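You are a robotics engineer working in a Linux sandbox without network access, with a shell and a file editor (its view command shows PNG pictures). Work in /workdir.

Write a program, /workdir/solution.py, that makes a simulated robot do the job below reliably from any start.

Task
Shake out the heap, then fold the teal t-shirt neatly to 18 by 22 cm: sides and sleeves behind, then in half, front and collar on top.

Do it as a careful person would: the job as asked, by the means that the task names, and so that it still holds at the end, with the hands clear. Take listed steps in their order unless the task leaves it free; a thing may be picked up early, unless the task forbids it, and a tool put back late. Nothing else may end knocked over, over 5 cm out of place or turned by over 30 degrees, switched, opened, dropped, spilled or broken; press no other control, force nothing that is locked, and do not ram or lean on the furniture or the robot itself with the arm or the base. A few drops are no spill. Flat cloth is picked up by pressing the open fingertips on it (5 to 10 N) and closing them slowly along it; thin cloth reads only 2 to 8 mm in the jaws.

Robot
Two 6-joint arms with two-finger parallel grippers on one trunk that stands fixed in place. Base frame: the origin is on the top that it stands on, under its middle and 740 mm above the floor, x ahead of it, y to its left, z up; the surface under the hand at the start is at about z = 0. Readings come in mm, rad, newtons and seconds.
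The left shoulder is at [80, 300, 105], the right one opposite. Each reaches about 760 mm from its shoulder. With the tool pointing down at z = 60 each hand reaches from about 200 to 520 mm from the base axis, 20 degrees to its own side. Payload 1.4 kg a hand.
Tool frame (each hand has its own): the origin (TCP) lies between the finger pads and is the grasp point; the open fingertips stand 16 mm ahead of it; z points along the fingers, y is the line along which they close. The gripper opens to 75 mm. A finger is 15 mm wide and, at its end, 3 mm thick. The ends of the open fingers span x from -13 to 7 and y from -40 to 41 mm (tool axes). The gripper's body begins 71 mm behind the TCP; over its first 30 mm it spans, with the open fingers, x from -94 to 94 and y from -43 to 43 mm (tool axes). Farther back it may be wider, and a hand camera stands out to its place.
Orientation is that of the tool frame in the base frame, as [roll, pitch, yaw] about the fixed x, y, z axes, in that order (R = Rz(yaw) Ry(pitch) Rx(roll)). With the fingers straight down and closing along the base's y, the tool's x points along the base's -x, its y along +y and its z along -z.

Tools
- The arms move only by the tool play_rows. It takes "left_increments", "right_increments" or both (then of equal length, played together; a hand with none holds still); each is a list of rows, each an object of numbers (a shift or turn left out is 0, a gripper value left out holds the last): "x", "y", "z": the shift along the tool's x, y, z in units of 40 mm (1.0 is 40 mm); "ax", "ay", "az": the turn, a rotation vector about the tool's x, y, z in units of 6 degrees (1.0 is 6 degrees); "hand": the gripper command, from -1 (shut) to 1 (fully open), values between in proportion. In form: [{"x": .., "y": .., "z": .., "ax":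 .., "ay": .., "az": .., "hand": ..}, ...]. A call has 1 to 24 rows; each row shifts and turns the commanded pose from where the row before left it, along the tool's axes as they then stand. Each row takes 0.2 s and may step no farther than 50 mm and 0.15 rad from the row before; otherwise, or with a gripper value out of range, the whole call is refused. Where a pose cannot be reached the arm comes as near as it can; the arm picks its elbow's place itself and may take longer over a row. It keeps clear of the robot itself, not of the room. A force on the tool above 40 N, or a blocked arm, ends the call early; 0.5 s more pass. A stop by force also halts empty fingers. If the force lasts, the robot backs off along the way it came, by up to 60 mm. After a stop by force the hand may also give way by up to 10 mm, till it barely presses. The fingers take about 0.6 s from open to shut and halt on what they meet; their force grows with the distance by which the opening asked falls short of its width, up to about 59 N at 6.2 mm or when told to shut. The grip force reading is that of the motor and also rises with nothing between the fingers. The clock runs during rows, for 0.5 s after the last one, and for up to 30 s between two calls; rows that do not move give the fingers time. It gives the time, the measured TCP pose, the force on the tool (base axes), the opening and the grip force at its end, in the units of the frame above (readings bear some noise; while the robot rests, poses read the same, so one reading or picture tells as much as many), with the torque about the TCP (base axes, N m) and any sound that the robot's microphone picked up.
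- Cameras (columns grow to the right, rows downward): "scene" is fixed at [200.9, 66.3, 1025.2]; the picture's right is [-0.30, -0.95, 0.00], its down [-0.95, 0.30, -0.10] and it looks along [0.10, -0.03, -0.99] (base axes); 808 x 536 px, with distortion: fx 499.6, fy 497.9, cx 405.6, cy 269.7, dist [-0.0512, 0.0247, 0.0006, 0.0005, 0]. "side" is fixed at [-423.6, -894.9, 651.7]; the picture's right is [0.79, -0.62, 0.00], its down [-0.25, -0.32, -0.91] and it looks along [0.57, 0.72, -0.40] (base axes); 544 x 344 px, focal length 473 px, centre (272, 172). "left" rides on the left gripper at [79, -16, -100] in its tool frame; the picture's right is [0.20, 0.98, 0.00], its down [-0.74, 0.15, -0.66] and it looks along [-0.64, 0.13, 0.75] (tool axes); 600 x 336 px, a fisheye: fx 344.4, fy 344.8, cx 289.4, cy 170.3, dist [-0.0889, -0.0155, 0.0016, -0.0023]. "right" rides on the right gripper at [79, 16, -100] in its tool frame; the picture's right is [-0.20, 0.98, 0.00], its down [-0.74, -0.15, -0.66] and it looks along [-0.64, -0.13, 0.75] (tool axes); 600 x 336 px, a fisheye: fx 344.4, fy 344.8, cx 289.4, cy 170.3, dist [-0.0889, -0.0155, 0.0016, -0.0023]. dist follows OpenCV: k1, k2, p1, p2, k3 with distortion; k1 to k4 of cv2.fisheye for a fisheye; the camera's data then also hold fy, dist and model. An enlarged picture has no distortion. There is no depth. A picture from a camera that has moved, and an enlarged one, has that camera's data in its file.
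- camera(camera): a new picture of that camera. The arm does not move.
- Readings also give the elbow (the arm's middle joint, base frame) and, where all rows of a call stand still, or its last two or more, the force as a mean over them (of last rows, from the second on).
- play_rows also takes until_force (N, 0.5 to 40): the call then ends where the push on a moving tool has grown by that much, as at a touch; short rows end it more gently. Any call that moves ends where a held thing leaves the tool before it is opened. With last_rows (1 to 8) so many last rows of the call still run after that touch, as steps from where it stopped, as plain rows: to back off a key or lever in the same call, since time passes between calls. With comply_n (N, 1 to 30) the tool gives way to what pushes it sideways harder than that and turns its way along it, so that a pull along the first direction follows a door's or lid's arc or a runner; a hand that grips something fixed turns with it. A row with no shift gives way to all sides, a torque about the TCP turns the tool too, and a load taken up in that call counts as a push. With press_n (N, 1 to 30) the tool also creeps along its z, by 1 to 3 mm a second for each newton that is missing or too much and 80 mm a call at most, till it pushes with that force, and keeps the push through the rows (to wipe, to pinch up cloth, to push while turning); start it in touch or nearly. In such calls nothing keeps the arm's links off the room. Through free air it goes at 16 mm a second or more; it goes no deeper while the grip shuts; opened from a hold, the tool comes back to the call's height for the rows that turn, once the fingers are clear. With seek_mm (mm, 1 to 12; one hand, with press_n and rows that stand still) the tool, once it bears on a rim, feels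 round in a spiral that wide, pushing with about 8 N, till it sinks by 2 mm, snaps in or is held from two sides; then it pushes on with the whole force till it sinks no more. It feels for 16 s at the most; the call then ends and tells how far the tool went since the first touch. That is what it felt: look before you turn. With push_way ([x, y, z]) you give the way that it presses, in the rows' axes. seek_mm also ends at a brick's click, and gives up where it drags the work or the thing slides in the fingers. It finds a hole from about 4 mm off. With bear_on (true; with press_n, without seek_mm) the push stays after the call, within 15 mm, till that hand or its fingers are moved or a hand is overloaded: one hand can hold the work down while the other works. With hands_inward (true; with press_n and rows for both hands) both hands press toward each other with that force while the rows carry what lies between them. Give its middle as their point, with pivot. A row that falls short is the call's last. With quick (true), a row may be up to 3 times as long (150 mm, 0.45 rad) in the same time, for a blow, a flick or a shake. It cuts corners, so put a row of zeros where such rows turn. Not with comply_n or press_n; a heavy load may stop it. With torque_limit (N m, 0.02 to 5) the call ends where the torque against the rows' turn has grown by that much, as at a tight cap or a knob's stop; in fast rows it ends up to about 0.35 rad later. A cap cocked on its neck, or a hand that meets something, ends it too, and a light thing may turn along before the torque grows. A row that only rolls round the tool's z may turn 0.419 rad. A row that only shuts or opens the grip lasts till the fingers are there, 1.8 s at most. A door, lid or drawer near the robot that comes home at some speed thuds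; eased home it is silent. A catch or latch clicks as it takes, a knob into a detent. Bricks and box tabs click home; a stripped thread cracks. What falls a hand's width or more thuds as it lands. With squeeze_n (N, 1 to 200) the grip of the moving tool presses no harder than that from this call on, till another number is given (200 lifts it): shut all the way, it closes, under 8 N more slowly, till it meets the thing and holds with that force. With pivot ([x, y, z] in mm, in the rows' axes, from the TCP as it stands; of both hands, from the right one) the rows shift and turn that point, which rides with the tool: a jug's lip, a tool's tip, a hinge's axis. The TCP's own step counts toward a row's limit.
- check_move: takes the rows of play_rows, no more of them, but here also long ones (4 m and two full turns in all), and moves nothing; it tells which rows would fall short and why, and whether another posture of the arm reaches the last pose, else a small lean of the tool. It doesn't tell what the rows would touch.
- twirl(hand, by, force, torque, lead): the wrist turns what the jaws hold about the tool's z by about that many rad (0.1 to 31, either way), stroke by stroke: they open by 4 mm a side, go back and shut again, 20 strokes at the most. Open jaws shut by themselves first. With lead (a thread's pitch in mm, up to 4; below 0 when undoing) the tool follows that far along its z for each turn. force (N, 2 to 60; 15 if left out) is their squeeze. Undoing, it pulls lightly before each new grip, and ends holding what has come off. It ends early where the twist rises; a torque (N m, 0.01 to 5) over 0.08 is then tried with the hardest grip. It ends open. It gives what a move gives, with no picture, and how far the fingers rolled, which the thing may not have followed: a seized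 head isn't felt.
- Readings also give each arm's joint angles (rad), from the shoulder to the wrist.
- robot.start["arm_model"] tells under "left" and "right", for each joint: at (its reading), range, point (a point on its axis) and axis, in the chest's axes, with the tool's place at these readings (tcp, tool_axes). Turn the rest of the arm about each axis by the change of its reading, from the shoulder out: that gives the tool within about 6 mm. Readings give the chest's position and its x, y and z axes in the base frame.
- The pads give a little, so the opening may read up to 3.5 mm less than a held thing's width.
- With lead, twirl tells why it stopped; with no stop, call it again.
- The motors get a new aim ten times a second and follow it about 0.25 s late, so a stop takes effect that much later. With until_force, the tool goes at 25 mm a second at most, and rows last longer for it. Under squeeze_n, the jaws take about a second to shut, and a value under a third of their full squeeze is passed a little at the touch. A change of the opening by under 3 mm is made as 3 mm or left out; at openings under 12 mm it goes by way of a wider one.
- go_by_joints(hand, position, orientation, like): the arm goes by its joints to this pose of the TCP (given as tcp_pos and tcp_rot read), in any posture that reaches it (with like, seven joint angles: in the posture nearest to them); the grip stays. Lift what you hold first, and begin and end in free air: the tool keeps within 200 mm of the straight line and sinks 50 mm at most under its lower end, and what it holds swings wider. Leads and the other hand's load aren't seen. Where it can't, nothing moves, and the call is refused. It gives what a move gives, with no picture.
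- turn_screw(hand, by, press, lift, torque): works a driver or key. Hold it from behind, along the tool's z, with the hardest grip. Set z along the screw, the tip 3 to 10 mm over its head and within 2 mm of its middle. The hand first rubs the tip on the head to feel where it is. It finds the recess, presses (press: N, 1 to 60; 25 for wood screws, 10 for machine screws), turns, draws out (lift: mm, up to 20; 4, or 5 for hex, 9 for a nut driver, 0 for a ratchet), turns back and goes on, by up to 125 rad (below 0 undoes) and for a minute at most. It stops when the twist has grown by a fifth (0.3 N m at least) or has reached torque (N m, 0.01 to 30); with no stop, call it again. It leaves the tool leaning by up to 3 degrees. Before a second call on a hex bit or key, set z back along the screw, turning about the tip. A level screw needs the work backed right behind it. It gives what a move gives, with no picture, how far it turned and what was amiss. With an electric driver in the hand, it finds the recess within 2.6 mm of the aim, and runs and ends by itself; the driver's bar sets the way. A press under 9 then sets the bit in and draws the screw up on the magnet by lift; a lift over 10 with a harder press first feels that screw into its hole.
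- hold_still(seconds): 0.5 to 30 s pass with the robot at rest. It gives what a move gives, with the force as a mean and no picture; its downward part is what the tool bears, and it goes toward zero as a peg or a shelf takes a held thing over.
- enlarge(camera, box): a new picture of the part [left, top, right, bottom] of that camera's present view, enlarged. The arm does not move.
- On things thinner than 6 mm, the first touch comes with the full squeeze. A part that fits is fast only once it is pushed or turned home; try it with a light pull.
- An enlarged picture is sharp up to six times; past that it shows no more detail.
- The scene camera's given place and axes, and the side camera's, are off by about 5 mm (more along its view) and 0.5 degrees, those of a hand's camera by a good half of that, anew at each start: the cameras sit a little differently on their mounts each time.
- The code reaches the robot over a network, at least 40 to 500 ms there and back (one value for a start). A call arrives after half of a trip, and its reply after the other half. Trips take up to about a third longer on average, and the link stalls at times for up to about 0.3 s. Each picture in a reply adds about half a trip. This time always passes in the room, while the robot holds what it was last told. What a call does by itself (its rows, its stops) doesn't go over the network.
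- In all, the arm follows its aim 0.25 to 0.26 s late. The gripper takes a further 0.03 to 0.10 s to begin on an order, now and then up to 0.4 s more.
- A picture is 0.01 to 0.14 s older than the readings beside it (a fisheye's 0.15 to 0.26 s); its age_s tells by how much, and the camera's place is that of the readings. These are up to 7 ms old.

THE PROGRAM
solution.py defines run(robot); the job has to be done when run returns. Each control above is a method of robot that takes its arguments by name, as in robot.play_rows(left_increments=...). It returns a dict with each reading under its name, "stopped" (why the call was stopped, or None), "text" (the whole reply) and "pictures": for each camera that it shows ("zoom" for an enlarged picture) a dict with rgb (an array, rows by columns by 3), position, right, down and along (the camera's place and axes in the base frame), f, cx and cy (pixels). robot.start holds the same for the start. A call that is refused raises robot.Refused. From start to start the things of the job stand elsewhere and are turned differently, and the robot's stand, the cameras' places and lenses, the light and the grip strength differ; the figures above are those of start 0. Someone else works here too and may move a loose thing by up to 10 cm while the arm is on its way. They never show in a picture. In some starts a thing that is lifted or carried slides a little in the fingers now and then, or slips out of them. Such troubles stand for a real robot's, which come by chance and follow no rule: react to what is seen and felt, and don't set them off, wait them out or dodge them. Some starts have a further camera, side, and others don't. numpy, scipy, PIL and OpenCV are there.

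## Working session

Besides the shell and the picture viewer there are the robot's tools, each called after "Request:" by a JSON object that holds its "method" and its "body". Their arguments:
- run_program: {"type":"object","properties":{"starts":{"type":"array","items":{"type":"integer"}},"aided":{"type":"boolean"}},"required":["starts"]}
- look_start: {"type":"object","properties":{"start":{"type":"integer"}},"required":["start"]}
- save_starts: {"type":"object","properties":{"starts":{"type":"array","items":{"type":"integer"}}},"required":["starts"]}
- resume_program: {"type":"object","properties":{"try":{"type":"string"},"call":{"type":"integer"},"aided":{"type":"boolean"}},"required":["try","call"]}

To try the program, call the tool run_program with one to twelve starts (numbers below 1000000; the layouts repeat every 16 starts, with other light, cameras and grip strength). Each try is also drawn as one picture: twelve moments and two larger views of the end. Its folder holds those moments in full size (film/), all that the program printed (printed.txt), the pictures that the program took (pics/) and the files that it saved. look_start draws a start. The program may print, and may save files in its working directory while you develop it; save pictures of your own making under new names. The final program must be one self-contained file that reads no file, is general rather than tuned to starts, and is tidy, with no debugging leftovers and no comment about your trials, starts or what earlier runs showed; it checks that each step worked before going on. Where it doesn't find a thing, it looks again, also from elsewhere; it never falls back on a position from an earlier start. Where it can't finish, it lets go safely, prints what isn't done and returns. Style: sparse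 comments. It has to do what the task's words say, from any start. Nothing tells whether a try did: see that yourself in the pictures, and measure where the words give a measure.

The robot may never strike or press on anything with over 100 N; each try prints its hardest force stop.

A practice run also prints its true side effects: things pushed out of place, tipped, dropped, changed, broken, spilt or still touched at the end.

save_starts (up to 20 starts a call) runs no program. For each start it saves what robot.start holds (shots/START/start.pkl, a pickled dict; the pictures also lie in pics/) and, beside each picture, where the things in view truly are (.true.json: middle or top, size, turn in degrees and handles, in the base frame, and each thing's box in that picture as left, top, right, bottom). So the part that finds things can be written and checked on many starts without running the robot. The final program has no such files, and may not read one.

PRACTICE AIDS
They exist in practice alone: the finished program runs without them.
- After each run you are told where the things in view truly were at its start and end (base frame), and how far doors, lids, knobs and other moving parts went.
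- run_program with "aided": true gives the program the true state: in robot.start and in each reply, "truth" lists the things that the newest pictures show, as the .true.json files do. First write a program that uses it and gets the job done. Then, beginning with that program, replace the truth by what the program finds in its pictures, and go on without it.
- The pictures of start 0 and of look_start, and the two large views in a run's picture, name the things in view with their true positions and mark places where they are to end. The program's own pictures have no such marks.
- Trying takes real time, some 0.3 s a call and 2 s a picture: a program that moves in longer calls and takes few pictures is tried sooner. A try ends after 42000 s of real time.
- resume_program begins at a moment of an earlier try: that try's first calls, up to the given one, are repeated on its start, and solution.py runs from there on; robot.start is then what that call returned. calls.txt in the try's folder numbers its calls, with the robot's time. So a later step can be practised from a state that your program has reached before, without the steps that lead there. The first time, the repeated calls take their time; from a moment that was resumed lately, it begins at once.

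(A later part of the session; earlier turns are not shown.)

```bash
cd /workdir; sed -n 330,675p dev/part1.py
```

```text
    r2 = x * x + y * y
    gain = 1 + r2 * (k1 + r2 * (k2 + r2 * k3))
    x, y = x * gain + 2 * p1 * x * y + p2 * (r2 + 2 * x * x), y * gain + p1 * (r2 + 2 * y * y) + 2 * p2 * x * y
    return np.dstack([picture["cx"] + picture["f"] * x,
                      picture["cy"] + picture.get("fy", picture["f"]) * y]).astype(np.float32)


class Overhead:
    """Turns the scene camera's pictures into top views, set right by the arms' base plates."""

    def __init__(self, picture):
        self.eye = np.array(picture["position"])
        self.set_up(picture, 0, 1)
        grey = self.top_view(picture).mean(axis=2, dtype=np.float32)
        plates = [found for found in (self.find_plate(grey, SIGN[side]) for side in SIDES) if found]
        if plates:
            (true, seen), (true_2, seen_2) = plates[0], plates[-1]
            scale = (seen - seen_2) / (true - true_2) if len(plates) == 2 else 1
            self.set_up(picture, seen - true * scale, scale)
        self.table_edge = self.find_edge(self.top_view(picture))

    def set_up(self, picture, shift, scale):
        x, y = np.indices(VIEW_SHAPE) + CORNER[:, None, None]
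        seen = (x + 1j * y) * scale + shift
        self.lookup = project(picture, np.dstack([seen.real, seen.imag, np.full(VIEW_SHAPE, CLOTH_HEIGHT)]))
        self.covered = ((self.lookup > 1) & (self.lookup < np.array(picture["rgb"].shape[1::-1]) - 2)).all(axis=2)

    def top_view(self, picture):
        return cv2.remap(picture["rgb"], self.lookup, None, cv2.INTER_CUBIC, borderMode=cv2.BORDER_REPLICATE)

    def find_plate(self, grey, sign, reach=28):
        """True and seen place of a base plate's inner end, as complex numbers."""
        x, y = np.mgrid[15:106, 188:237]
        plate = (abs(x - 60) <= 34) & (y >= 200) & (np.hypot(abs(x - 60) - 20, y - 210) > 3)
        pattern = cv2.GaussianBlur(np.float32(~plate), (0, 0), 1.2)[:, ::int(sign)]
        row, column = int(15 - CORNER[0]) - reach, int(min(188 * sign, 236 * sign) - CORNER[1]) - reach
        window = np.s_[row:row + 91 + 2 * reach, column:column + 49 + 2 * reach]
        match = cv2.matchTemplate(grey[window], np.ascontiguousarray(pattern), cv2.TM_CCOEFF_NORMED)
        down, across = np.unravel_index(match.argmax(), match.shape)
        if match.max() < 0.8 or self.covered[window][down:down + 91, across:across + 49].mean() < 0.85:
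            return None
        true = complex(60, 205 * sign)
        return true, true + complex(down - reach, across - reach)

    def find_edge(self, top):
        """The table's far edge: the nearest sharp line right across, or a change of hue just before it."""
        strip = np.s_[:, int(-170 - CORNER[1]):int(170 - CORNER[1])]
        shade = np.log(cv2.GaussianBlur(np.float32(top), (0, 0), 1.0)[strip] + 20)
        change = shade[6:] - shade[:-6]
        x = np.arange(len(change)) + 3 + CORNER[0]
        sharp = np.linalg.norm(np.median(change, axis=1), axis=1) > 0.19
        end = x[(x > 330) & (sharp | (self.covered[strip][3:-3].mean(axis=1) < 0.6))].min(initial=620)
        tinted = abs(np.median(change @ [0, -1.15, 1], axis=1)) > 0.023
        return x[tinted & (x > end - 90) & (x < end - 9)].min(initial=end) + 3


class View:
    """The shirt's silhouette in a top view, and what the arms hide."""

    def __init__(self, overhead, picture, arms):
        self.top = overhead.top_view(picture)
        red, green, _ = cv2.split(cv2.GaussianBlur(np.float32(self.top), (0, 0), 1.0))
        teal = self.teal = np.uint8(((green - red) / (green + red + 20) > 0.13) & overhead.covered)
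        outlines = cv2.findContours(cv2.morphologyEx(teal, cv2.MORPH_OPEN, disc(2)),
                                    cv2.RETR_EXTERNAL, cv2.CHAIN_APPROX_NONE)[0]
        outlines = sorted((line for line in outlines if cv2.contourArea(line) > 1500), key=cv2.contourArea)
        self.cloth = cv2.drawContours(np.zeros_like(teal), outlines, -1, 1, cv2.FILLED)
        self.points = np.argwhere(self.cloth) + CORNER
        self.outline = np.vstack([np.zeros((0, 2))] + [line[:, 0, ::-1] for line in outlines]) + CORNER
        self.print_area = int((cv2.erode(self.cloth, disc(6)) > teal).sum())

        hidden = np.uint8(~overhead.covered)
        for side in SIDES:
            balls = np.vstack([arms.balls(side)[:8], shoulder(side)])
            gain = (overhead.eye[2] - CLOTH_HEIGHT) / (overhead.eye[2] - balls[:, 2])
            pixels = (overhead.eye[:2] + (balls - overhead.eye)[:, :2] * gain[:, None] - CORNER)[:, ::-1]
            for a, b, size in ((0, 1, 22), (1, 2, 45), (2, 3, 40), (4, 4, 28), (3, 5, 38), (3, 6, 38),
                                 (6, 7, 40), (7, 7, 55), (7, 8, 42)):
                cv2.line(hidden, *(tuple(map(int, pixels[end])) for end in (a, b)), 1, int(2 * size * gain[b]))
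        self.hidden = hidden > self.cloth
        self.in_view = self.sample(cv2.dilate(np.uint8(self.hidden), disc(5)), self.outline) == 0
        self.table_edge = overhead.table_edge
        self.overhangs = self.points[:, 0].max(initial=0) > self.table_edge - 8

    @staticmethod
    def sample(image, points):
        index = np.clip(np.round(points - CORNER).astype(int), 0, np.array(VIEW_SHAPE) - 1)
        return image[index[..., 0], index[..., 1]]

    def inward(self, place):
        return unit(self.points[np.hypot(*(self.points - place).T) < 45].mean(axis=0) - place)

    def corners(self, merit, depth):
        """Pinch places and closing headings at the outline's points of most merit, best first."""
        merit = merit - 1000.0 * ~self.in_view
        for _ in range(6):
            place = self.outline[merit.argmax()]
            inward = self.inward(place)
            yield place + depth * inward, angle(inward) + np.pi / 2
            merit = np.where(np.hypot(*(self.outline - place).T) < 70, -np.inf, merit)

    def sharpness(self, scale=15):
        return 0.5 - self.sample(cv2.GaussianBlur(np.float32(self.cloth), (0, 0), scale), self.outline)

    def lobes(self, shun=None):
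        """Parts that stick out of the heap and are wide enough to pinch by themselves."""
        bulk = cv2.morphologyEx(self.cloth, cv2.MORPH_OPEN, disc(48))
        wide = cv2.dilate(cv2.morphologyEx(self.cloth, cv2.MORPH_OPEN, disc(14)), disc(2))
        if bulk.any():
            merit = self.sample(cv2.distanceTransform(1 - bulk, cv2.DIST_L2, 5), self.outline)
        else:
            merit = np.hypot(*(self.outline - self.points.mean(axis=0)).T)
        merit = (merit + 150 * self.sharpness()) * self.sample(wide, self.outline)
        if shun is not None:
            merit = merit - 500 * (np.hypot(*(self.outline - shun[:2]).T) < 100)
        return self.corners(merit, 15)

    def tail(self, hand):
        merit = np.hypot(*(self.outline - hand[:2]).T) + 150 * self.sharpness()
        return next(self.corners(merit, 21))

    def hanging_corners(self, hand, other):
        """Corners of the cloth that trails from two hands, those on the first hand's side favoured."""
        along = unit(hand[:2] - other[:2])
        offset = self.outline - (hand[:2] + other[:2]) / 2
        depth = abs(offset @ [along[1], -along[0]])
        merit = depth + 0.1 * offset @ along + 600 * self.sharpness(18)
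        return self.corners(merit - 300 * (depth < 0.55 * depth.max()), 10)

    def square_end(self):
        """Left and right corner of a hem-like square end that faces the robot, and how well it fits."""
        signs = np.where(self.cloth, 1.0, -1.0) * ~self.hidden
        signs = np.pad(np.float32(signs[::4, ::4]), 50)
        x, y = 4.0 * np.mgrid[-50:51, -50:51]
        best = (-1.0, None)
        for turn in np.radians(np.arange(-40, 41, 2.5)):
            ahead, across = heading(turn), heading(turn + np.pi / 2)
            deep, wide = x * ahead[0] + y * ahead[1], abs(x * across[0] + y * across[1])
            for half in (135, 143, 151, 159):
                inside = np.minimum(deep, half - wide)
                pattern = np.float32(np.sign(inside) * (abs(abs(inside) - 12) < 8) * (deep < 110))
                match = cv2.matchTemplate(signs, pattern / abs(pattern).sum(), cv2.TM_CCORR)
                if match.max() > best[0]:
                    middle = 4 * np.array(np.unravel_index(match.argmax(), match.shape)) + CORNER
                    best = match.max(), {side: middle + SIGN[side] * half * across for side in SIDES}
        return best[1], best[0]

    def extreme(self, near, within, way):
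        """The outline's point farthest along a way within a circle, or the circle's centre."""
        points = self.outline[np.hypot(*(self.outline - near).T) < within]
        if not len(points):
            return near
        return points[points @ way > (points @ way).max() - 1.5].mean(axis=0)

    def neck(self, near):
        """The middle between the collar's two points."""
        return np.mean([self.extreme(near + [0, 65 * sign], 60, unit([1, 0.2 * sign])) for sign in SIGN.values()], axis=0)

    def border(self, origin, along, outward, first, last):
        """Stations along a line and how far out the cloth reaches there; hidden ones are left out."""
        s, out = (self.outline - origin) @ along, (self.outline - origin) @ outward
        bands = (np.flatnonzero(abs(s - station) < 3) for station in np.arange(first, last, 6))
        found = np.array([band[out[band].argmax()] for band in bands if len(band)], int)
        found = found[self.in_view[found]]
        return s[found], out[found]

    def packet(self):
        """Area of the silhouette's hull, and of the print that shows well inside it."""
        hull = cv2.convexHull(np.int32(self.outline - CORNER)[:, ::-1].copy())
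        inside = cv2.fillConvexPoly(np.zeros_like(self.teal), hull, 1)
        return inside.sum(), (cv2.erode(inside, disc(15)) > self.teal).sum()

    def differs(self, earlier):
        return cv2.erode(np.uint8((self.cloth > earlier.cloth) & ~earlier.hidden), disc(5)).sum() > 400


class Frame:
    """Axes of the shirt lying lengthwise: s from the hem toward the collar, v to the left."""

    def __init__(self, view, folded=(), half_width=None):
        near, far = view.points[:, 0].min(initial=999), view.points[:, 0].max(initial=0)
        if far - near < 200:
            raise Setback("the shirt does not lie lengthwise")
        self.origin, self.along, self.across = np.array([near, 0.0]), heading(0), heading(np.pi / 2)
        edges = {side: SIGN[side] * straight(*self.side(view, side, 380 if side in folded else 220)) for side in SIDES}
        middle, self.half_width = (edges["left"] + edges["right"]) / 2, (edges["left"] - edges["right"]) / 2
        if len(folded) == 1:
            middle = edges[OTHER[folded[0]]] + SIGN[folded[0]] * half_width
        waist, neck = self.world(110, middle(110)), self.world(far - near, middle(far - near))
        if len(folded) < 2 and not view.overhangs:
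            neck = view.neck(neck)
        self.origin, self.along = waist, unit(neck - waist)
        self.across = heading(angle(self.along) + np.pi / 2)
        self.origin = self.world(-straight(*self.end(view, -1))(0), 0)
        s, v = self.local(view.points).T
        self.length = SHIRT_LENGTH if view.overhangs else s[abs(v) < 70].max(initial=0)
        self.crease_length = min(self.length - 45, view.table_edge - 65 - self.origin[0])

    def local(self, points):
        return (points - self.origin) @ np.array([self.along, self.across]).T

    def world(self, s, v):
        return self.origin + s * self.along + v * self.across

    def side(self, view, side, last, first=25):
        return view.border(self.origin, self.along, self.across * SIGN[side], first, last)

    def end(self, view, sign):
        return view.border(self.origin, self.across, self.along * sign, -66, 67)

    def reach(self, view, side, s):
        """How far the cloth reaches to one side at a station, or beside it where that is hidden."""
        for span in (6, 18, 36, 72):
            out = self.side(view, side, s + span + 1, s - span)[1]
            if len(out):
                return out.max()
        raise Setback("the shirt's edge is not to be seen")


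# ---------------------------------------------------------------- folds

class SideFold:
    """One hand turns the sleeve over while the other comes across and turns the edge near the hem.

    Places are pairs of distance from the shirt's middle and height.
    """

    POSTURES = (45, 17, -41), (45, 13, -45), (38, 10, -41), (60, 12, -41), (75, 8, -35), (92, 0, -33)

    def __init__(self, arms, view, frame, side, stance):
        self.arms, self.frame, self.side, self.helper = arms, frame, side, OTHER[side]
        near, self.lean, self.toward = stance
        on_table = view.table_edge - 32 - frame.world(0, 180 * SIGN[side])[0]
        self.station = {side: min(frame.length - 125, on_table), self.helper: near}
        edge = {hand: frame.reach(view, side, s) for hand, s in self.station.items()}
        # The crossing hand leans outward, for its outer finger has to scrape the table.
        self.grip = self.step({side: (edge[side] - 5, 0), self.helper: (edge[self.helper] - 8, 0)}, -0.11, 36)
        self.cramped = between(*(posture(hand, *self.grip[hand][:2])[1] for hand in SIDES)) < 14

        # The second crease makes up for the first. The bunched sleeve takes up some cloth.
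        self.opposite = frame.side(view, self.helper, frame.crease_length)
        opposite = straight(*self.opposite, most=115)
        self.line = {hand: np.clip(STRIP_WIDTH - opposite(s), 78, 96) if opposite(s) > 50 else STRIP_WIDTH / 2
                     for hand, s in self.station.items()}
        self.arcs = {}
        for hand, taken_up, low in ((side, 40, 25), (self.helper, 13, 28)):
            start = edge[hand] - 13
            self.arcs[hand] = swing(start, min(2 * self.line[hand] - start + taken_up, start - 90), low, 9)
        self.end = {hand: arc[-1] for hand, arc in self.arcs.items()}

    def step(self, places, share=1, gap=None, **pace):
        sign, turn = SIGN[self.side], spin(UP * angle(self.frame.along))
        axes = {self.side: spin([sign * (0.04 + 0.1 * share), 0, 0]) @ mirrored_axes(self.side, self.toward, 12, 0),
                self.helper: spin([0, np.radians(self.lean), 0]) @ mirrored_axes(self.helper, -90, 45 * share, -90)}
        return dict({hand: self.arms.like(hand, at(self.frame.world(self.station[hand], v * sign), z), turn @ axes[hand], gap)
                     for hand, (v, z) in places.items()}, **pace)

    def carry(self):
        return [self.step({hand: self.arcs[hand][row] for hand in SIDES}, (row + 1) / 9) for row in range(9)]

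    def draw_in(self, view):
        """Steps that roll the crease farther in where it is seen to lie too far out."""
        s, out = self.frame.side(view, self.helper, 245)
        slid = np.median(np.interp(s, *self.opposite) - out) if len(s) > 3 else 7  # a pinch draws the shirt toward it
        s, out = self.frame.side(view, self.side, 190)
        steps = []
        for hand, part in ((self.helper, s < 90), (self.side, s > 130)):
            excess = np.median(out[part]) - slid - self.line[hand] if part.sum() > 2 else 0
            if excess > 7:
                self.end[hand] = self.end[hand] - (min(2 * excess - 6, 45), 0)
                steps = [self.step(self.end, pace=15)]
        return steps

    def leave(self):
        """The fingers open a little and slide out inward, clear of the layer below."""
        sleeve, hem = self.end[self.side], self.end[self.helper]
        return [self.step(self.end, gap=28),
                self.step({self.side: sleeve + (-35, 0), self.helper: hem + (-28, 6)}, pace=15),
                self.step({self.side: (sleeve[0] + 10, 100), self.helper: (-100, 90)})]


class HalfFold:
    """Both hands carry the shoulders to the hem, low, so that the sleeves stay in.

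    Places are pairs of distance from the hem and height.
    """

    POSTURES = (-80, 26, 15), (-80, 30, 15), (-70, 26, 8), (-55, 28, 0), (-55, 16, 0), (-50, 4, 0)
    GRIP = np.array([-45, 32, 0])

    def __init__(self, arms, frame, posture, short):
        self.arms, self.frame, self.posture = arms, frame, np.array(posture)
        self.held = {side: frame.local(arms.tip(side)[:2]) for side in SIDES}
        self.end = {side: np.array([2 * FOLDED_LENGTH + short - s, 18]) for side, (s, _) in self.held.items()}

    @classmethod
    def grip(cls, arms, frame, places, upright=0):
        axes = {side: spin(UP * angle(frame.along)) @ mirrored_axes(side, *cls.GRIP - (0, upright, 0)) for side in SIDES}
        return {side: arms.like(side, at(frame.world(*places[side]), 0), axes[side], 36) for side in SIDES}

    @classmethod
    def at_shoulders(cls, arms, view, frame):
        """A grip close beside the collar; cloth beyond the fingers would flip back in the fold."""
        middle = np.clip(frame.local(view.neck(frame.world(frame.length, 0)))[1], -10, 10)
        places = {}
        for side in SIDES:
            v = middle + 65 * SIGN[side]
            edge = view.border(frame.origin, frame.across, frame.along, v - 3, v + 4)[1]
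            if view.overhangs or not len(edge):
                raise Setback(f"the {side} shoulder is not to be seen")
            places[side] = edge.mean() - 12, v
        return cls.grip(arms, frame, places)

    @classmethod
    def at_waist(cls, arms, view, frame):
        return cls.grip(arms, frame, {side: (225, SIGN[side] * (frame.reach(view, side, 225) - 10)) for side in SIDES}, 9)

    def step(self, places, share=1, gap=None, **pace):
        poses = {}
        for side, (s, z) in places.items():
            place = self.frame.world(s, self.held[side][1])
            # The tilt keeps the wrist between its own base and the other wrist.
            aside = SIGN[side] * place[1]
            posture = self.posture + (0, np.clip(0.4 * (np.clip(aside, 64, 75) - aside), -self.posture[1], 10), 0)
            toward, tilt, lean = self.GRIP + (posture - self.GRIP) * share
            axes = spin([0, -np.radians(lean), 0]) @ mirrored_axes(side, toward, tilt, 0)
            poses[side] = self.arms.like(side, at(place, z), spin(UP * angle(self.frame.along) * (1 - share)) @ axes, gap)
        return dict(poses, **pace)

    def carry(self):
        return [self.step({side: (self.held[side][0] - 64, 80) for side in SIDES}, 0.2, pace=30),
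                self.step({side: self.end[side] + (87, 62) for side in SIDES}, 0.8, pace=30),
                self.step(self.end, pace=20)]

    def pleat(self, way):
        """From a hold halfway along the strip, lays its lower part in a pleat that shortens it."""
        self.end = {side: np.array([s - way, 34]) for side, (s, _) in self.held.items()}
        return [self.step({side: (s - 0.3 * way, 62) for side, (s, _) in self.held.items()}, 0.3, pace=20),
                self.step({side: self.end[side] + (10, 22) for side in SIDES}, 0.9, pace=20), self.step(self.end, pace=20)]

    def leave(self, slide=-22):
        end = self.end
        return [self.step(end, gap=22), self.step({side: end[side] + (slide, -3) for side in SIDES}, pace=12),
                {side: self.arms.like(side, [self.frame.world(end[side][0], 0)[0], 110 * SIGN[side], 90],
                                      mirrored_axes(side, -55, 18, 0)) for side in SIDES},
                self.arms.pair(230, 220, 120)]
```

```bash
cd /workdir; cat dev/part2.py
```

```text
# ---------------------------------------------------------------- the job

class Job:
    def __init__(self, robot):
        self.robot = robot
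        self.overhead = Overhead(robot.start["pictures"]["scene"])
        self.edge = self.overhead.table_edge
        # An edge that the hands overhang at rest has no wall behind it.
        self.arms = Arms(robot, self.edge if self.edge > 480 else 620)
        self.shunned = self.stale = self.half_width = None
        self.by_hem = self.hem_seen = self.regripped = self.face_up = False
        self.latest, self.hem_tries = "left", 0

    def look(self):
        return View(self.overhead, self.robot.camera(camera="scene")["pictures"]["scene"], self.arms)

    def survey(self):
        """A view with the hands out of the way, and elsewhere if the shirt is not seen then."""
        arms = self.arms
        if any(np.linalg.norm(arms.aim[side].tip - arms.parked(side).tip) > 20 for side in SIDES):
            arms.move(*self.retreat(SIDES))
        arms.reset_aim(SIDES)
        view = self.look()
        if len(view.points) < 12000:
            arms.move(arms.pair(380, 200, 300))
            view = max(view, self.look(), key=lambda seen: len(seen.points))
        if len(view.points) < 4000:
            raise Setback("the shirt is not to be seen")
        return view

    def opening(self, sides, gap=60, poses=None):
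        return {side: (poses or self.arms.aim)[side]._replace(gap=gap) for side in sides}

    def raised(self, poses, by, **pace):
        return dict({side: self.arms.like(side, tip + by * UP, axes, gap) for side, (tip, axes, gap) in poses.items()}, **pace)

    def retreat(self, sides):
        """Steps that take open hands up from the cloth and park them."""
        arms = self.arms
        rise = {side: arms.like(side, at(arms.aim[side].tip, max(arms.aim[side].tip[2], 110))) for side in sides}
        return dict(rise, pace=50), {side: arms.parked(side, 75) for side in sides}

    def let_go(self, *sides):
        self.arms.move(self.opening(sides), *self.retreat(sides))
        self.arms.reset_aim(sides)

    def grip_for(self, targets, gap):
        """Pinching poses for targets of place and closing heading; None if one is out of reach."""
        arms, grip = self.arms, {}
        poses = {side: arms.free(side, at(targets[side][0], 0), tilt=0.3) if side in targets else arms.pose(side)
                 for side in SIDES}
        for side, (place, closing) in targets.items():
            axes = pinch_axes(side, place, closing, arms.wall, posture(OTHER[side], *poses[OTHER[side]][:2])[1])
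            if axes is None or not 105 < place[0] < self.edge - 12:
                return None
            poses[side] = grip[side] = Pose(at(place, 0), axes, gap)
        return grip

    def pinch(self, targets, gap, seen=None):
        grip = self.grip_for(targets, gap)
        if not grip:
            raise Setback("the place to pinch is out of reach")
        self.grasp(grip, {side: heading(closing - np.pi / 2) for side, (_, closing) in targets.items()}, seen)

    def grasp(self, grip, inward, seen=None, over=85):
        """Pinches the cloth; a hand that misses tries again farther inward. seen is checked again on arrival."""
        arms = self.arms
        arms.move(self.raised(grip, over))
        if seen is not None and self.look().differs(seen):
            raise Setback("the shirt has been moved")
        poses = {side: pose._replace(tip=pose.tip + arms.swivel_lag(side)) for side, pose in grip.items()}
        steps, empty = [], list(grip)
        for lean in (0.09, 0.06, 0):
            arms.move(*steps, self.raised(poses, 22, pace=50), self.raised(poses, -7, rows=2))
            landed = {side: arms.tip(side) for side in empty}
            pressed = {side: self.pressing(side) for side in empty}
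            arms.move(pressed, self.opening(empty, 0, pressed))
            # A very thin hold is at the cloth's rim and will do only as a last resort.
            empty = [side for side in empty if not arms.holds(side, 1.15 if lean else 0.3)]
            if not empty:
                return
            steps = [self.raised(self.opening(grip, 0), 40), {"rows": 1}]
            for side, (tip, axes, gap) in poses.items():
                if side in empty:
                    # The hand has slid toward the finger that bore the load; the other one is lowered.
                    slid = np.sign((arms.tip(side) - landed[side]) @ axes[:, 1])
                    poses[side] = Pose(tip + at(5 * inward[side], 0), axes @ spin([-slid * lean, 0, 0]), gap)
                else:
                    poses[side] = Pose(at(tip, 10), axes)
        arms.move(*steps)
        raise Setback(f"the {empty[0]} hand caught no cloth")

    def pressing(self, side):
        """The pose in which the fingertips, now on the cloth or nearly, press with about 7 N."""
        aim, sunk, push = self.arms.aim[side], -self.arms.lag(side)[2], self.arms.state[side + "_force"][2]
        return aim._replace(tip=aim.tip - UP * max(0, 8 - sunk, min(2 * (7 - push), 19 - sunk)))

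    def shake(self, top):
        low = {side: pose._replace(tip=pose.tip - 110 * UP) for side, pose in top.items()}
        return [dict(low, rows=1), dict(top, rows=1)] * 2 + [{"rows": 1}]

    # ---- shaking out

    def shake_out(self):
        """Goes from hold to hold until the shirt lies flat, face down, its hem toward the robot."""
        self.by_hem, self.hem_tries, in_a_row = False, 0, 0
        while self.arms.state["clock"] < LAST_SHAKE and in_a_row < 6:
            holding = [side for side in SIDES if self.arms.holds(side)]
            try:
                if not holding:
                    self.take_hold()
                elif len(holding) == 1:
                    self.take_tail(holding[0])
                elif not self.by_hem:
                    self.spread()
                elif self.lay_by_hem():
                    return
                in_a_row = 0
            except Setback as trouble:
                print("setback:", trouble)
                self.by_hem, in_a_row = False, in_a_row + 1
                empty = [side for side in SIDES if not self.arms.holds(side)]
                if empty and in_a_row < 3:
                    self.let_go(*empty)
                else:
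                    self.give_up_hold()
        raise Setback("the shirt could not be spread out")

    def take_hold(self):
        view = self.survey()
        corners, fit = view.square_end()
        needed, self.hem_seen = 0.78 if self.hem_seen else 0.86, False
        if fit > needed and self.hem_tries < 3 and self.grip_for(self.hem_targets(view, corners), 40):
            return self.take_hem(view, corners)
        self.hem_tries = 0
        for lobe in view.lobes(self.shunned):
            for side in SIDES:
                if self.grip_for({side: lobe}, 50):
                    self.stale = side  # a hold on the heap takes in too much cloth to be kept
                    return self.pinch({side: lobe}, 50, view)
        raise Setback("no corner of the shirt is within reach")

    def take_hem(self, view, corners):
        try:
            self.pinch(self.hem_targets(view, corners), 40, view)
            self.by_hem = self.half_span() > 112
        except Setback:
            self.hem_tries += 1
            self.hem_seen = True
            self.let_go(*SIDES)
            raise

    @staticmethod
    def hem_targets(view, corners):
        across = unit(corners["left"] - corners["right"])
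        outward = {side: unit([-across[1], across[0]] + SIGN[side] * across) for side in SIDES}
        return {side: (view.extreme(corners[side], 50, way) - 22 * way, angle(-way) + np.pi / 2)
                for side, way in outward.items()}

    def take_tail(self, side):
        """Hangs the shirt from one hand, draws it out on the table and pinches its far end."""
        arms, sign = self.arms, SIGN[side]
        # If the same hand takes the far end, the shirt comes to lie the other way up.
        taker, self.face_up = side if self.face_up else OTHER[side], False
        x, y, z = arms.aim[side].tip

        def to(*tip, **pace):
            return {side: arms.free(side, tip), **pace}

        top = to(260, -200 * sign, 540)
        arms.move(to(max(x, 200), 0.8 * y, max(z, 170)), to(260, -40 * sign, 380), top, *self.shake(top),
                  {"rows": 1}, holding=[side])
        arms.move(to(260, -200 * sign, 480, pace=60), to(270, 60 * sign, 270, pace=60),
                  to(280, 310 * sign, 95, pace=60), holding=[side])
        self.regripped, self.shunned = False, None
        view = self.look()
        tail = view.tail(arms.tip(side)) if len(view.points) else None
        if tail is None or not self.grip_for({taker: tail}, 40):
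            arms.move(to(280, 100 * sign, 50))
            self.shunned = arms.tip(side)
            return self.let_go(side)
        if taker == side:
            self.let_go(side)
        self.pinch({taker: tail}, 40)
        self.latest, stale, self.stale = taker, self.stale, None
        if taker != side and (side == stale or self.half_span() < 175):
            self.let_go(side)

    def lift(self, x, half, z):
        arms = self.arms
        rise = {side: arms.free(side, [max(tip[0], 230), tip[1], max(tip[2], 130)])
                for side, (tip, _, _) in arms.aim.items()}
        return rise, arms.pair(max(x, 300), half - 15, 280), arms.pair(x, half, z)

    def half_span(self):
        return np.linalg.norm(self.arms.tip("left") - self.arms.tip("right")) / 2

    def spread(self):
        """Shakes the shirt between both hands, lays it down and takes a better hold."""
        arms = self.arms
        half = min(self.half_span() + 8, 215)
        arms.move(*self.lift(245, half, 470), holding=SIDES)
        while arms.lag("left")[1] - arms.lag("right")[1] < 15 and half < 245:
            half += 16
            arms.move(arms.pair(245, half, 470), holding=SIDES)
        half = self.half_span() - 10
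        end = min(arms.wall - 65, self.edge - 48, 470)
        top = arms.pair(245, half, 470)
        # A hem has to land while the hands move outward; hanging corners part best on a flat slope.
        midway = 295 if self.regripped else min(295, end - 130)
        arms.move(top, *self.shake(top), arms.pair(max(210, half - 10), half, 398, rows=2),
                  arms.pair(midway, half, 215, pace=50), arms.pair(end, half, 60, pace=50), holding=SIDES)
        view = self.look()
        if view.square_end()[1] > 0.86:
            self.hem_seen = True
            self.let_go(*SIDES)
        elif half < 155 and len(view.points) > 100000 and not self.hem_tries:
            self.by_hem = True
        elif len(view.points) > 42000 and not self.regripped:
            self.regrip(view)
        else:
            # The new hold is given up, and then the old one too.
            self.stale = OTHER[self.latest]
            self.let_go(self.latest)

    def regrip(self, view):
        """The hand nearer to the corner that hangs between the hands takes that corner instead."""
        arms = self.arms
        hands = arms.tip(self.latest), arms.tip(OTHER[self.latest])
        place, _ = next(view.hanging_corners(*hands))
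        side = "left" if place[1] > 0 else "right"
        for last in (False, True):
            arms.move(self.opening([side]), {side: arms.free(side, [400, 300 * SIGN[side], 170])})
            view = self.look()
            target = min(view.hanging_corners(*hands), key=lambda corner: np.linalg.norm(corner[0] - place))
            try:
                self.pinch({side: target}, 30)
                self.latest, self.regripped = side, True
                return
            except Setback:
                if last:
                    raise

    def lay_by_hem(self):
        """Shakes the shirt by its hem and lays it down collar first; tells whether it then lies right."""
        arms = self.arms
        half = max(self.half_span() + 6, 130)
        far = min(arms.wall - 24, 535)
        near = max(far - 437, 84) if self.edge > 480 else 84
        top = arms.pair(330, half, 490)
        arms.move(*self.lift(330, half, 490), *self.shake(top), holding=SIDES)

        def end(x, z, **pace):
            return dict({side: arms.like(side, [x, half * SIGN[side], z], mirrored_axes(side, -50, 4, 0))
                         for side in SIDES}, **pace)

        arms.move(arms.pair(far - 30, half, 470, rows=4), arms.pair(far, half, 450, rows=2), arms.pair(far, half, 410, rows=2),
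                  arms.pair(far - 40, half, 370, pace=35), arms.pair(300, half, 200, pace=45), end(near + 55, 40, pace=45),
                  end(near, 10, pace=30), end(near, -2), holding=SIDES)
        self.by_hem, self.face_up = False, self.look().print_area > 1200
        if self.face_up:
            arms.move(*self.lift(300, half, 300), holding=SIDES)
            self.let_go("left")
            return False
        arms.move(self.opening(SIDES, 38), end(near + 10, 60, pace=40), arms.pair(230, 220, 120), self.retreat(SIDES)[1])
        self.hem_tries += 1
        return self.lies_flat(self.survey())

    def lies_flat(self, view):
        frame = Frame(view)
        out = np.concatenate([frame.side(view, side, 220)[1] for side in SIDES])
        half, self.half_width = np.median(out), frame.half_width
        shoulders = min(frame.reach(view, side, frame.length - 125) for side in SIDES)
        return (frame.length > SHIRT_LENGTH - 25 and half > 140 and np.percentile(abs(out - half), 90) < 14
                and shoulders > half - 15 and abs(frame.across[0]) < 0.2 and view.print_area < 800)

    # ---- folding

    def inspect(self, folded):
        """A view of the shirt and its axes; the sides that are folded have to show straight creases."""
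        view = self.survey()
        frame = Frame(view, folded, self.half_width)
        for side in folded:
            out = frame.side(view, side, frame.crease_length)[1]
            if len(out) < 20 or np.percentile(abs(out - STRIP_WIDTH / 2), 88) > 20:
                raise Setback(f"the {side} side is not folded straight")
        return view, frame

    def choose(self, folds, steps):
        """The first way of folding that the arms can reach."""
        for fold in folds:
            if self.arms.reaches(*steps(fold)):
                return fold
        raise Setback("the fold is out of reach")

    def try_grasp(self, grip, inward, view):
        try:
            self.grasp(grip, inward, view, 60)
            return True
        except Setback as trouble:
            print("setback:", trouble)
            self.let_go(*SIDES)
            return False

    def fold_sides(self):
        self.fold_side("left", ())
        self.fold_side("right", ("left",))

    def fold_side(self, side, folded):
        for _ in range(2):
            view, frame = self.inspect(folded)
            plans = [SideFold(self.arms, view, frame, side, stance) for stance in SideFold.POSTURES]
            fold = self.choose(sorted(plans, key=lambda plan: plan.cramped),
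                               lambda plan: [self.raised(plan.grip, 60), plan.grip, self.opening(SIDES, 0, plan.grip),
                                             *plan.carry(), *plan.leave()])
            if self.try_grasp(fold.grip, dict.fromkeys(SIDES, -SIGN[side] * frame.across), view):
                fold.station = {hand: frame.local(self.arms.aim[hand].tip[:2])[0] for hand in SIDES}
                self.arms.move(*fold.carry(), holding=SIDES)
                return self.arms.move(*fold.draw_in(self.look()), *fold.leave(), self.retreat(SIDES)[1])
        raise Setback(f"the {side} edge could not be picked up")

    def take_strip(self, grip_in):
        """Pinches the strip with a grip that is picked in a fresh view."""
        for _ in range(2):
            view = self.survey()
            frame = Frame(view, SIDES)
            inward = {side: -0.6 * (frame.along + SIGN[side] * frame.across) for side in SIDES}
            if self.try_grasp(grip_in(self.arms, view, frame), inward, view):
                return frame
        raise Setback("the folded strip could not be picked up")

    def bring_collar_up(self):
        """Draws a collar that hangs over the table's edge onto the table."""
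        frame = self.take_strip(HalfFold.at_waist)
        way = frame.origin[0] + SHIRT_LENGTH + 28 - self.edge
        fold = self.choose((HalfFold(self.arms, frame, posture, 0) for posture in HalfFold.POSTURES),
                           lambda plan: plan.pleat(way) + plan.leave(0))
        self.arms.move(*fold.pleat(way), holding=SIDES)
        self.arms.move(*fold.leave(0), self.retreat(SIDES)[1])

    def fold_in_half(self):
        arms = self.arms
        if self.inspect(SIDES)[0].overhangs:
            self.bring_collar_up()
        frame = self.take_strip(HalfFold.at_shoulders)
        # The strip is drawn straight and its hem clear of the camera post's foot.
        way = max(0, min(100 + SHIRT_LENGTH - frame.origin[0] - frame.length,
                         arms.wall - 46 - max(arms.tip(side)[0] for side in SIDES)))
        arms.move(dict({side: arms.like(side, at(arms.tip(side)[:2] + way * frame.along, 18)) for side in SIDES}, pace=14),
                  holding=SIDES)
        frame = Frame(self.look(), SIDES)
        fold = self.choose((HalfFold(arms, frame, posture, short) for short in (-10, 2, 14, 26) for posture in HalfFold.POSTURES),
                           lambda plan: plan.carry() + plan.leave())
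        arms.move(*fold.carry(), holding=SIDES)
        arms.move(*fold.leave(), self.retreat(SIDES)[1])
        self.check_packet()

    def check_packet(self):
        view = self.survey()
        width, length = sorted(cv2.minAreaRect(np.float32(view.outline))[1])
        area, print_area = view.packet()
        if max(abs(length - FOLDED_LENGTH), abs(width - FOLDED_WIDTH)) > 20 or area < 0.88 * width * length:
            raise Setback(f"it measures {width / 10:.1f} by {length / 10:.1f} cm, or is uneven")
        if print_area < 2200:
            raise Setback("its front is not on top")

    def give_up_hold(self):
        """Lowers whatever is held, lets go and parks the hands."""
        arms = self.arms
        for _ in range(2):
            try:
                held = {side: arms.like(side, np.minimum(arms.aim[side].tip, [self.edge - 55, np.inf, 60]))
                        for side in SIDES if arms.holds(side)}
                if held:
                    arms.move(held)
                return self.let_go(*SIDES)
            except Setback:
                with suppress(Setback):
                    arms.move(self.opening(SIDES))


def run(robot):
    job = Job(robot)
    stages = {"shaken out": job.shake_out, "folded at its sides": job.fold_sides, "folded in half": job.fold_in_half}
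    for _ in range(4):
        done = 0
        try:
            for stage in stages.values():
                stage()
                done += 1
            print("The shirt is shaken out and folded.")
            return
        except Setback as trouble:
            print("setback:", trouble)
            job.give_up_hold()
        if job.arms.state["clock"] > LAST_BEGINNING:
            break
    print(f"Not done: the shirt is not properly {', nor '.join(list(stages)[done:])}.")
```

```bash
cd /workdir; cat dev/hook.py dev/exp.py dev/build.sh dev/seq.sh dev/sub.py dev/top.py dev/mont.py; cat dev/fake3.py
```

```text
# ================================================================ development only
import os, pickle, time, sys, traceback, builtins
START = int((re.findall(r'_start(\d+)', os.getcwd()) or [-1])[-1])
LOG = open('log.txt', 'w'); T0 = time.time(); COUNT = [0, 0]; LIMIT = [9999]
np.set_printoptions(precision=2, suppress=True, linewidth=200)
def print(*a): builtins.print(*a, file=LOG, flush=True)
class Timeout(Exception): pass
class Spy:
    def __init__(s, robot): s.r = robot; s.Refused = robot.Refused; s.start = s.last = robot.start if 'scene' in (robot.start.get('pictures') or {}) else {**robot.start, **robot.camera(camera='scene')}
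    def __getattr__(s, name):
        def call(**kw):
            s.last = getattr(s.r, name)(**kw); COUNT[1] += 1; return s.last
        return call
_move = Arms.move
def move(self, *steps, **kw):
    if self.state['clock'] > LIMIT[0]: raise Timeout()
    try: _move(self, *steps, **kw)
    finally:
        r = self.state
        odd = [l for l in r['text'].split('\n') if not l.startswith(('left_', 'right_', 'chest', 'clock', 'stops so')) and 'joints allow' not in l]
        if odd: print('   !', odd)
        print(f"#{COUNT[1]} [{r['clock']:.1f}|{time.time()-T0:.0f}] {sys._getframe(1).f_code.co_name}", ' | '.join(
            f"{k[0]} {np.round(self.tip(k)).astype(int)} e{np.round(-self.lag(k)).astype(int)} F{np.round(r[k+'_force']).astype(int)} o{r[k+'_opening']} f{r[k+'_finger_force']:.0f} t{np.degrees(np.arcsin(self.pose(k).axes[2,1])):.0f}" for k in SIDES if any(k in s for s in steps)))
Arms.move = move
_look = Job.look
def px(p): return tuple(int(v) for v in (np.asarray(p)[:2] - CORNER)[::-1])
def save(view): cv2.imwrite(view.name + '.jpg', view.im[::-1, ::-1, ::-1][60:, 160:880])
def look(self):
    view = _look(self); r = self.robot.last; p = r['pictures']['scene']; call = COUNT[1]
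    f = sys._getframe(1); tag = f.f_code.co_name
    if tag == 'grasp': return view
    if tag == 'survey': tag = f.f_back.f_code.co_name
    if tag == 'inspect': tag = f.f_back.f_back.f_code.co_name
    truth = ([t for t in r.get('truth') or [] if 'shirt' in t['name']] or [None])[0]
    rec = {'scene': p, 'truth': truth, 'read': {k: v for k, v in self.arms.state.items() if k != 'pictures'}}
    view.im = view.top.copy()
    if len(view.points) and ZOOM:
        uv = View.sample(self.overhead.lookup.transpose(2, 0, 1)[0], view.outline), View.sample(self.overhead.lookup.transpose(2, 0, 1)[1], view.outline)
        box = [max(uv[0].min() - 8, 0), max(uv[1].min() - 8, 0), min(uv[0].max() + 8, 807), min(uv[1].max() + 8, 535)]
        if tag.startswith(('fold', 'lay', 'take_st', 'check')) and f.f_code.co_name == 'survey':
            rec['zoom'] = self.robot.enlarge(camera='scene', box=[int(v) for v in box])['pictures']['zoom']
    COUNT[0] += 1; view.name = f'v{COUNT[0]:02d}_{tag}'
    pickle.dump(rec, open(view.name + '.pkl', 'wb'))
    if 'zoom' in rec: cv2.imwrite('z' + view.name[1:] + '.jpg', rec['zoom']['rgb'][..., ::-1])
    print(f'#{call}   ', view.name, 'area', len(view.points), 'print', view.print_area, *(('open', truth['lies_open'], 'top', truth['top_z'], np.array(truth['own_corners'] + [truth['neck']]).astype(int).tolist()) if truth else ()))
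    if truth:
        for q in truth['own_corners'] + [truth['neck']]: cv2.circle(view.im, px(q), 4, (255, 0, 0), 1)
    self.shown = view; save(view)
    return view
Job.look = look
_grasp = Job.grasp
def grasp(self, poses, *a):
    for k, (tip, axes, gap) in poses.items():
        d = axes[:2, 1]; xy = tip[:2]
        cv2.line(self.shown.im, px(xy + gap / 2 * d), px(xy - gap / 2 * d), (255, 255, 0), 2)
        print('    pinch', k, xy, 'closing %.0f' % np.degrees(angle(d)), 'fingers', axes[:, 2])
    save(self.shown)
    return _grasp(self, poses, *a)
Job.grasp = grasp
_path = Arms.path
def path(self, steps):
    out = _path(self, steps); least = (999,)
    for i in range(len(next(iter(out.values())))):
        now = {k: out[k][i] if k in out else self.aim[k] for k in SIDES}
        a, b = (posture(k, *now[k][:2])[1] for k in SIDES)
        d = np.linalg.norm(a[:, None] - b, axis=2) - RADII[:, None] - RADII
        least = min(least, (round(d.min()), 'row', i, 'balls', *map(int, np.unravel_index(d.argmin(), d.shape))))
        for k in out:
            m = room(k, *now[k][:2], self.wall)
            if m < 0.0: print('    ? room', k, i, now[k].tip, round(m, 2))
    if least[0] < 15: print('    ? arms apart', least)
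    return out
Arms.path = path
def after(cls, name, report):
    real = getattr(cls, name)
    def patched(self, *a, **k):
        out = real(self, *a, **k); report(self, out, *a); return out
    setattr(cls, name, patched)
after(View, 'square_end', lambda s, out: print('fit', out[1], 0))
def frame_report(s, out, view, folded=(), *a):
    print('frame', s.origin, s.along, s.length)
    for k in folded or SIDES: print('   side', k, s.side(view, k, s.length - 20)[1][::4].round())
after(Frame, '__init__', frame_report)
after(Job, 'lies_flat', lambda s, out, *a: print('flat', out))
after(Job, 'choose', lambda s, f, *a: isinstance(f, SideFold) and print('   sidefold', f.lean, f.cramped, [(k, int(f.station[k]), int(v[0][0]), int(v[-1][0])) for k, v in f.arcs.items()]))
after(SideFold, 'draw_in', lambda s, out, view: print('   held crease', s.frame.side(view, s.side, 330)[1][::4].round(), 'from', s.frame.side(view, s.side, 330)[0][::4].round(), 'opp', (lambda a, b: (a[::4].round(), (np.interp(a, *s.opposite) - b)[::4].round()))(*s.frame.side(view, s.helper, 245)), 'line', [round(v) for v in s.line.values()], 'draw', bool(out), s.end))
after(HalfFold, '__init__', lambda s, out, *a: print('   halffold', a[-2:], s.held))
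after(Arms, 'reaches', lambda s, out, *a: out or print('plan refused', s.robot.last['text'][:300]))
def packet_report(s, out):
    w, l = sorted(cv2.minAreaRect(np.float32(s.outline))[1]); print('folded', w, l, out[0] / w / l, out[1], np.hypot(*s.points.T).min())
after(View, 'packet', packet_report)
ZOOM = True
full_run = run
def run(robot):
    print('began', time.strftime('%H:%M:%S'), os.getcwd())
    try: experiment(Spy(robot))
    except Exception: print(traceback.format_exc())
def experiment(robot):
    LIMIT[0] = 280
    full_run(robot)
#!/bin/sh
cd /workdir; cat dev/part1.py dev/part2.py dev/hook.py ${1:-dev/exp.py} > solution.py
#!/bin/sh
for d in "$@"; do echo -n "$(basename $d): "; grep -E "^#[0-9]+ +v[0-9]+_|^fit|setback|^folded|^flat|refused|Timeout$" $d/log.txt | awk '/^fit/{printf "(%.2f,%d) ",$2,$3; next} /setback/{sub(/setback: /,""); printf "[!%s] ",substr($0,1,42); next} /^folded/{printf "<%dx%d %.2f %d> ",$2,$3,$4,$5; next} /^flat/{printf "flat? "; next} /refused/{printf "x"; next} /Timeout/{printf "TIMEOUT"; next} {n=substr($2,2,2); sub(/v[0-9]+_/,"",$2); printf "%s%s:%d ",n,substr($2,1,1) substr($2,6,1),$4/1000}'; echo; done
def sub(f, pairs):
    s=open(f).read()
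    for a,b in pairs:
        assert s.count(a)==1,(s.count(a),a)
        s=s.replace(a,b)
    open(f,'w').write(s)
"""metric top views with a grid from saved zooms: top.py out.png cols pkl..."""
import sys,pickle,os
exec(open('/workdir/dev/part1.py').read())
def top(f,k=1.15,x0=30,x1=570,y=240):
    d=pickle.load(open(f,'rb')); run=os.path.dirname(f); no=int(run.split('_start')[-1])
    pic=d.get('zoom',d['scene']); ov=Overhead(d['scene'])
    first=sorted(g for g in os.listdir(run) if g.endswith('.pkl'))[0]
    X,Y=np.meshgrid(np.arange(x1,x0,-1/k),np.arange(y,-y,-1/k),indexing='ij')
    got={}
    class O(Overhead):
        def set_up(s,p,shift,scale): got['c']=shift,scale; Overhead.set_up(s,p,shift,scale)
    O(pickle.load(open(os.path.join(run,first),'rb'))['scene']); shift,scale=got['c']
    z=(X+1j*Y)*scale+shift; P=np.dstack([z.real,z.imag,np.full(X.shape,8.)])
    im=cv2.remap(d['scene']['rgb'],project(d['scene'],P),None,cv2.INTER_CUBIC)
    if 'zoom' in d: cv2.remap(pic['rgb'],project(pic,P),None,cv2.INTER_CUBIC,dst=im,borderMode=cv2.BORDER_TRANSPARENT)
    im=np.ascontiguousarray(im[...,::-1])
    for x in range(50,x1,50):
        for yy in range(-200,201,50): cv2.drawMarker(im,(int((y-yy)*k),int((x1-x)*k)),(0,0,255) if yy==0 or x%100==0 and yy%100==0 else (0,0,0),cv2.MARKER_CROSS,5)
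        if x%100==0: cv2.putText(im,str(x),(2,int((x1-x)*k)+4),0,.4,(0,0,160))
    cv2.putText(im,os.path.basename(run)+'/'+os.path.basename(f)[:-4],(2,12),0,.45,(0,0,255)); return im
ims=[top(f) for f in sys.argv[3:]]; c=int(sys.argv[2]); ims+=[ims[0]*0]*(-len(ims)%c)
cv2.imwrite(sys.argv[1],np.vstack([np.hstack(ims[i:i+c]) for i in range(0,len(ims),c)]))
import sys,cv2,numpy as np,os
def mont(files,out,cols=4,w=480):
    ims=[]
    for f in files:
        im=cv2.imread(f) if isinstance(f,str) else f
        s=w/im.shape[1]; im=cv2.resize(im,(w,int(im.shape[0]*s)),interpolation=cv2.INTER_AREA if s<1 else cv2.INTER_CUBIC)
        if isinstance(f,str): cv2.putText(im,f.replace('runs/','').replace('/workdir/','').replace('pics/','')[:-4],(4,14),0,0.45,(0,0,255),1)
        ims.append(im)
    rows=[]
    for i in range(0,len(ims),cols):
        r=ims[i:i+cols]; h=max(x.shape[0] for x in r)
        r=[np.pad(x,((0,h-x.shape[0]),(0,0),(0,0))) for x in r]; r+=[r[0]*0]*(cols-len(r)); rows.append(np.hstack(r))
    cv2.imwrite(out,np.vstack(rows))
if __name__=='__main__': mont(sys.argv[4:],sys.argv[1],int(sys.argv[2]),int(sys.argv[3]))
"""kinematic stand-in that feeds given saved pictures in turn: fake3.py START pkl..."""
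import sys,os,pickle,runpy,numpy as np
sys.path.insert(0,'/workdir/dev')
from fake import Fake
class F(Fake):
    def camera(s,camera):
        f=sys._getframe(1); names=[]
        while f: names.append(f.f_code.co_name); f=f.f_back
        if 'grasp' not in names: s.i+=1
        d=pickle.load(open(s.files[min(s.i,len(s.files)-1)],'rb'))
        r=s.reply(); r['pictures'][camera]=d['scene']; s.t+=.3; return r
    def reply(s):
        r=Fake.reply(s); tip={k:s.p[k]+s.R[k]@[-3,0,16] for k in s.p}
        for k in s.p: r[k+'_tcp_pos'][2]+=max(0,2-tip[k][2])
        return r
no=int(sys.argv[1]); files=[os.path.abspath(f) for f in sys.argv[2:]]
d=f'/tmp/fake/x_start{no}'; os.makedirs(d,exist_ok=True); os.chdir(d)
r=F(no%16); r.i=-1; r.files=files; r.start['pictures']['scene']=pickle.load(open(files[0],'rb'))['scene']
runpy.run_path('/workdir/solution.py')['run'](r); print(open('log.txt').read())
```

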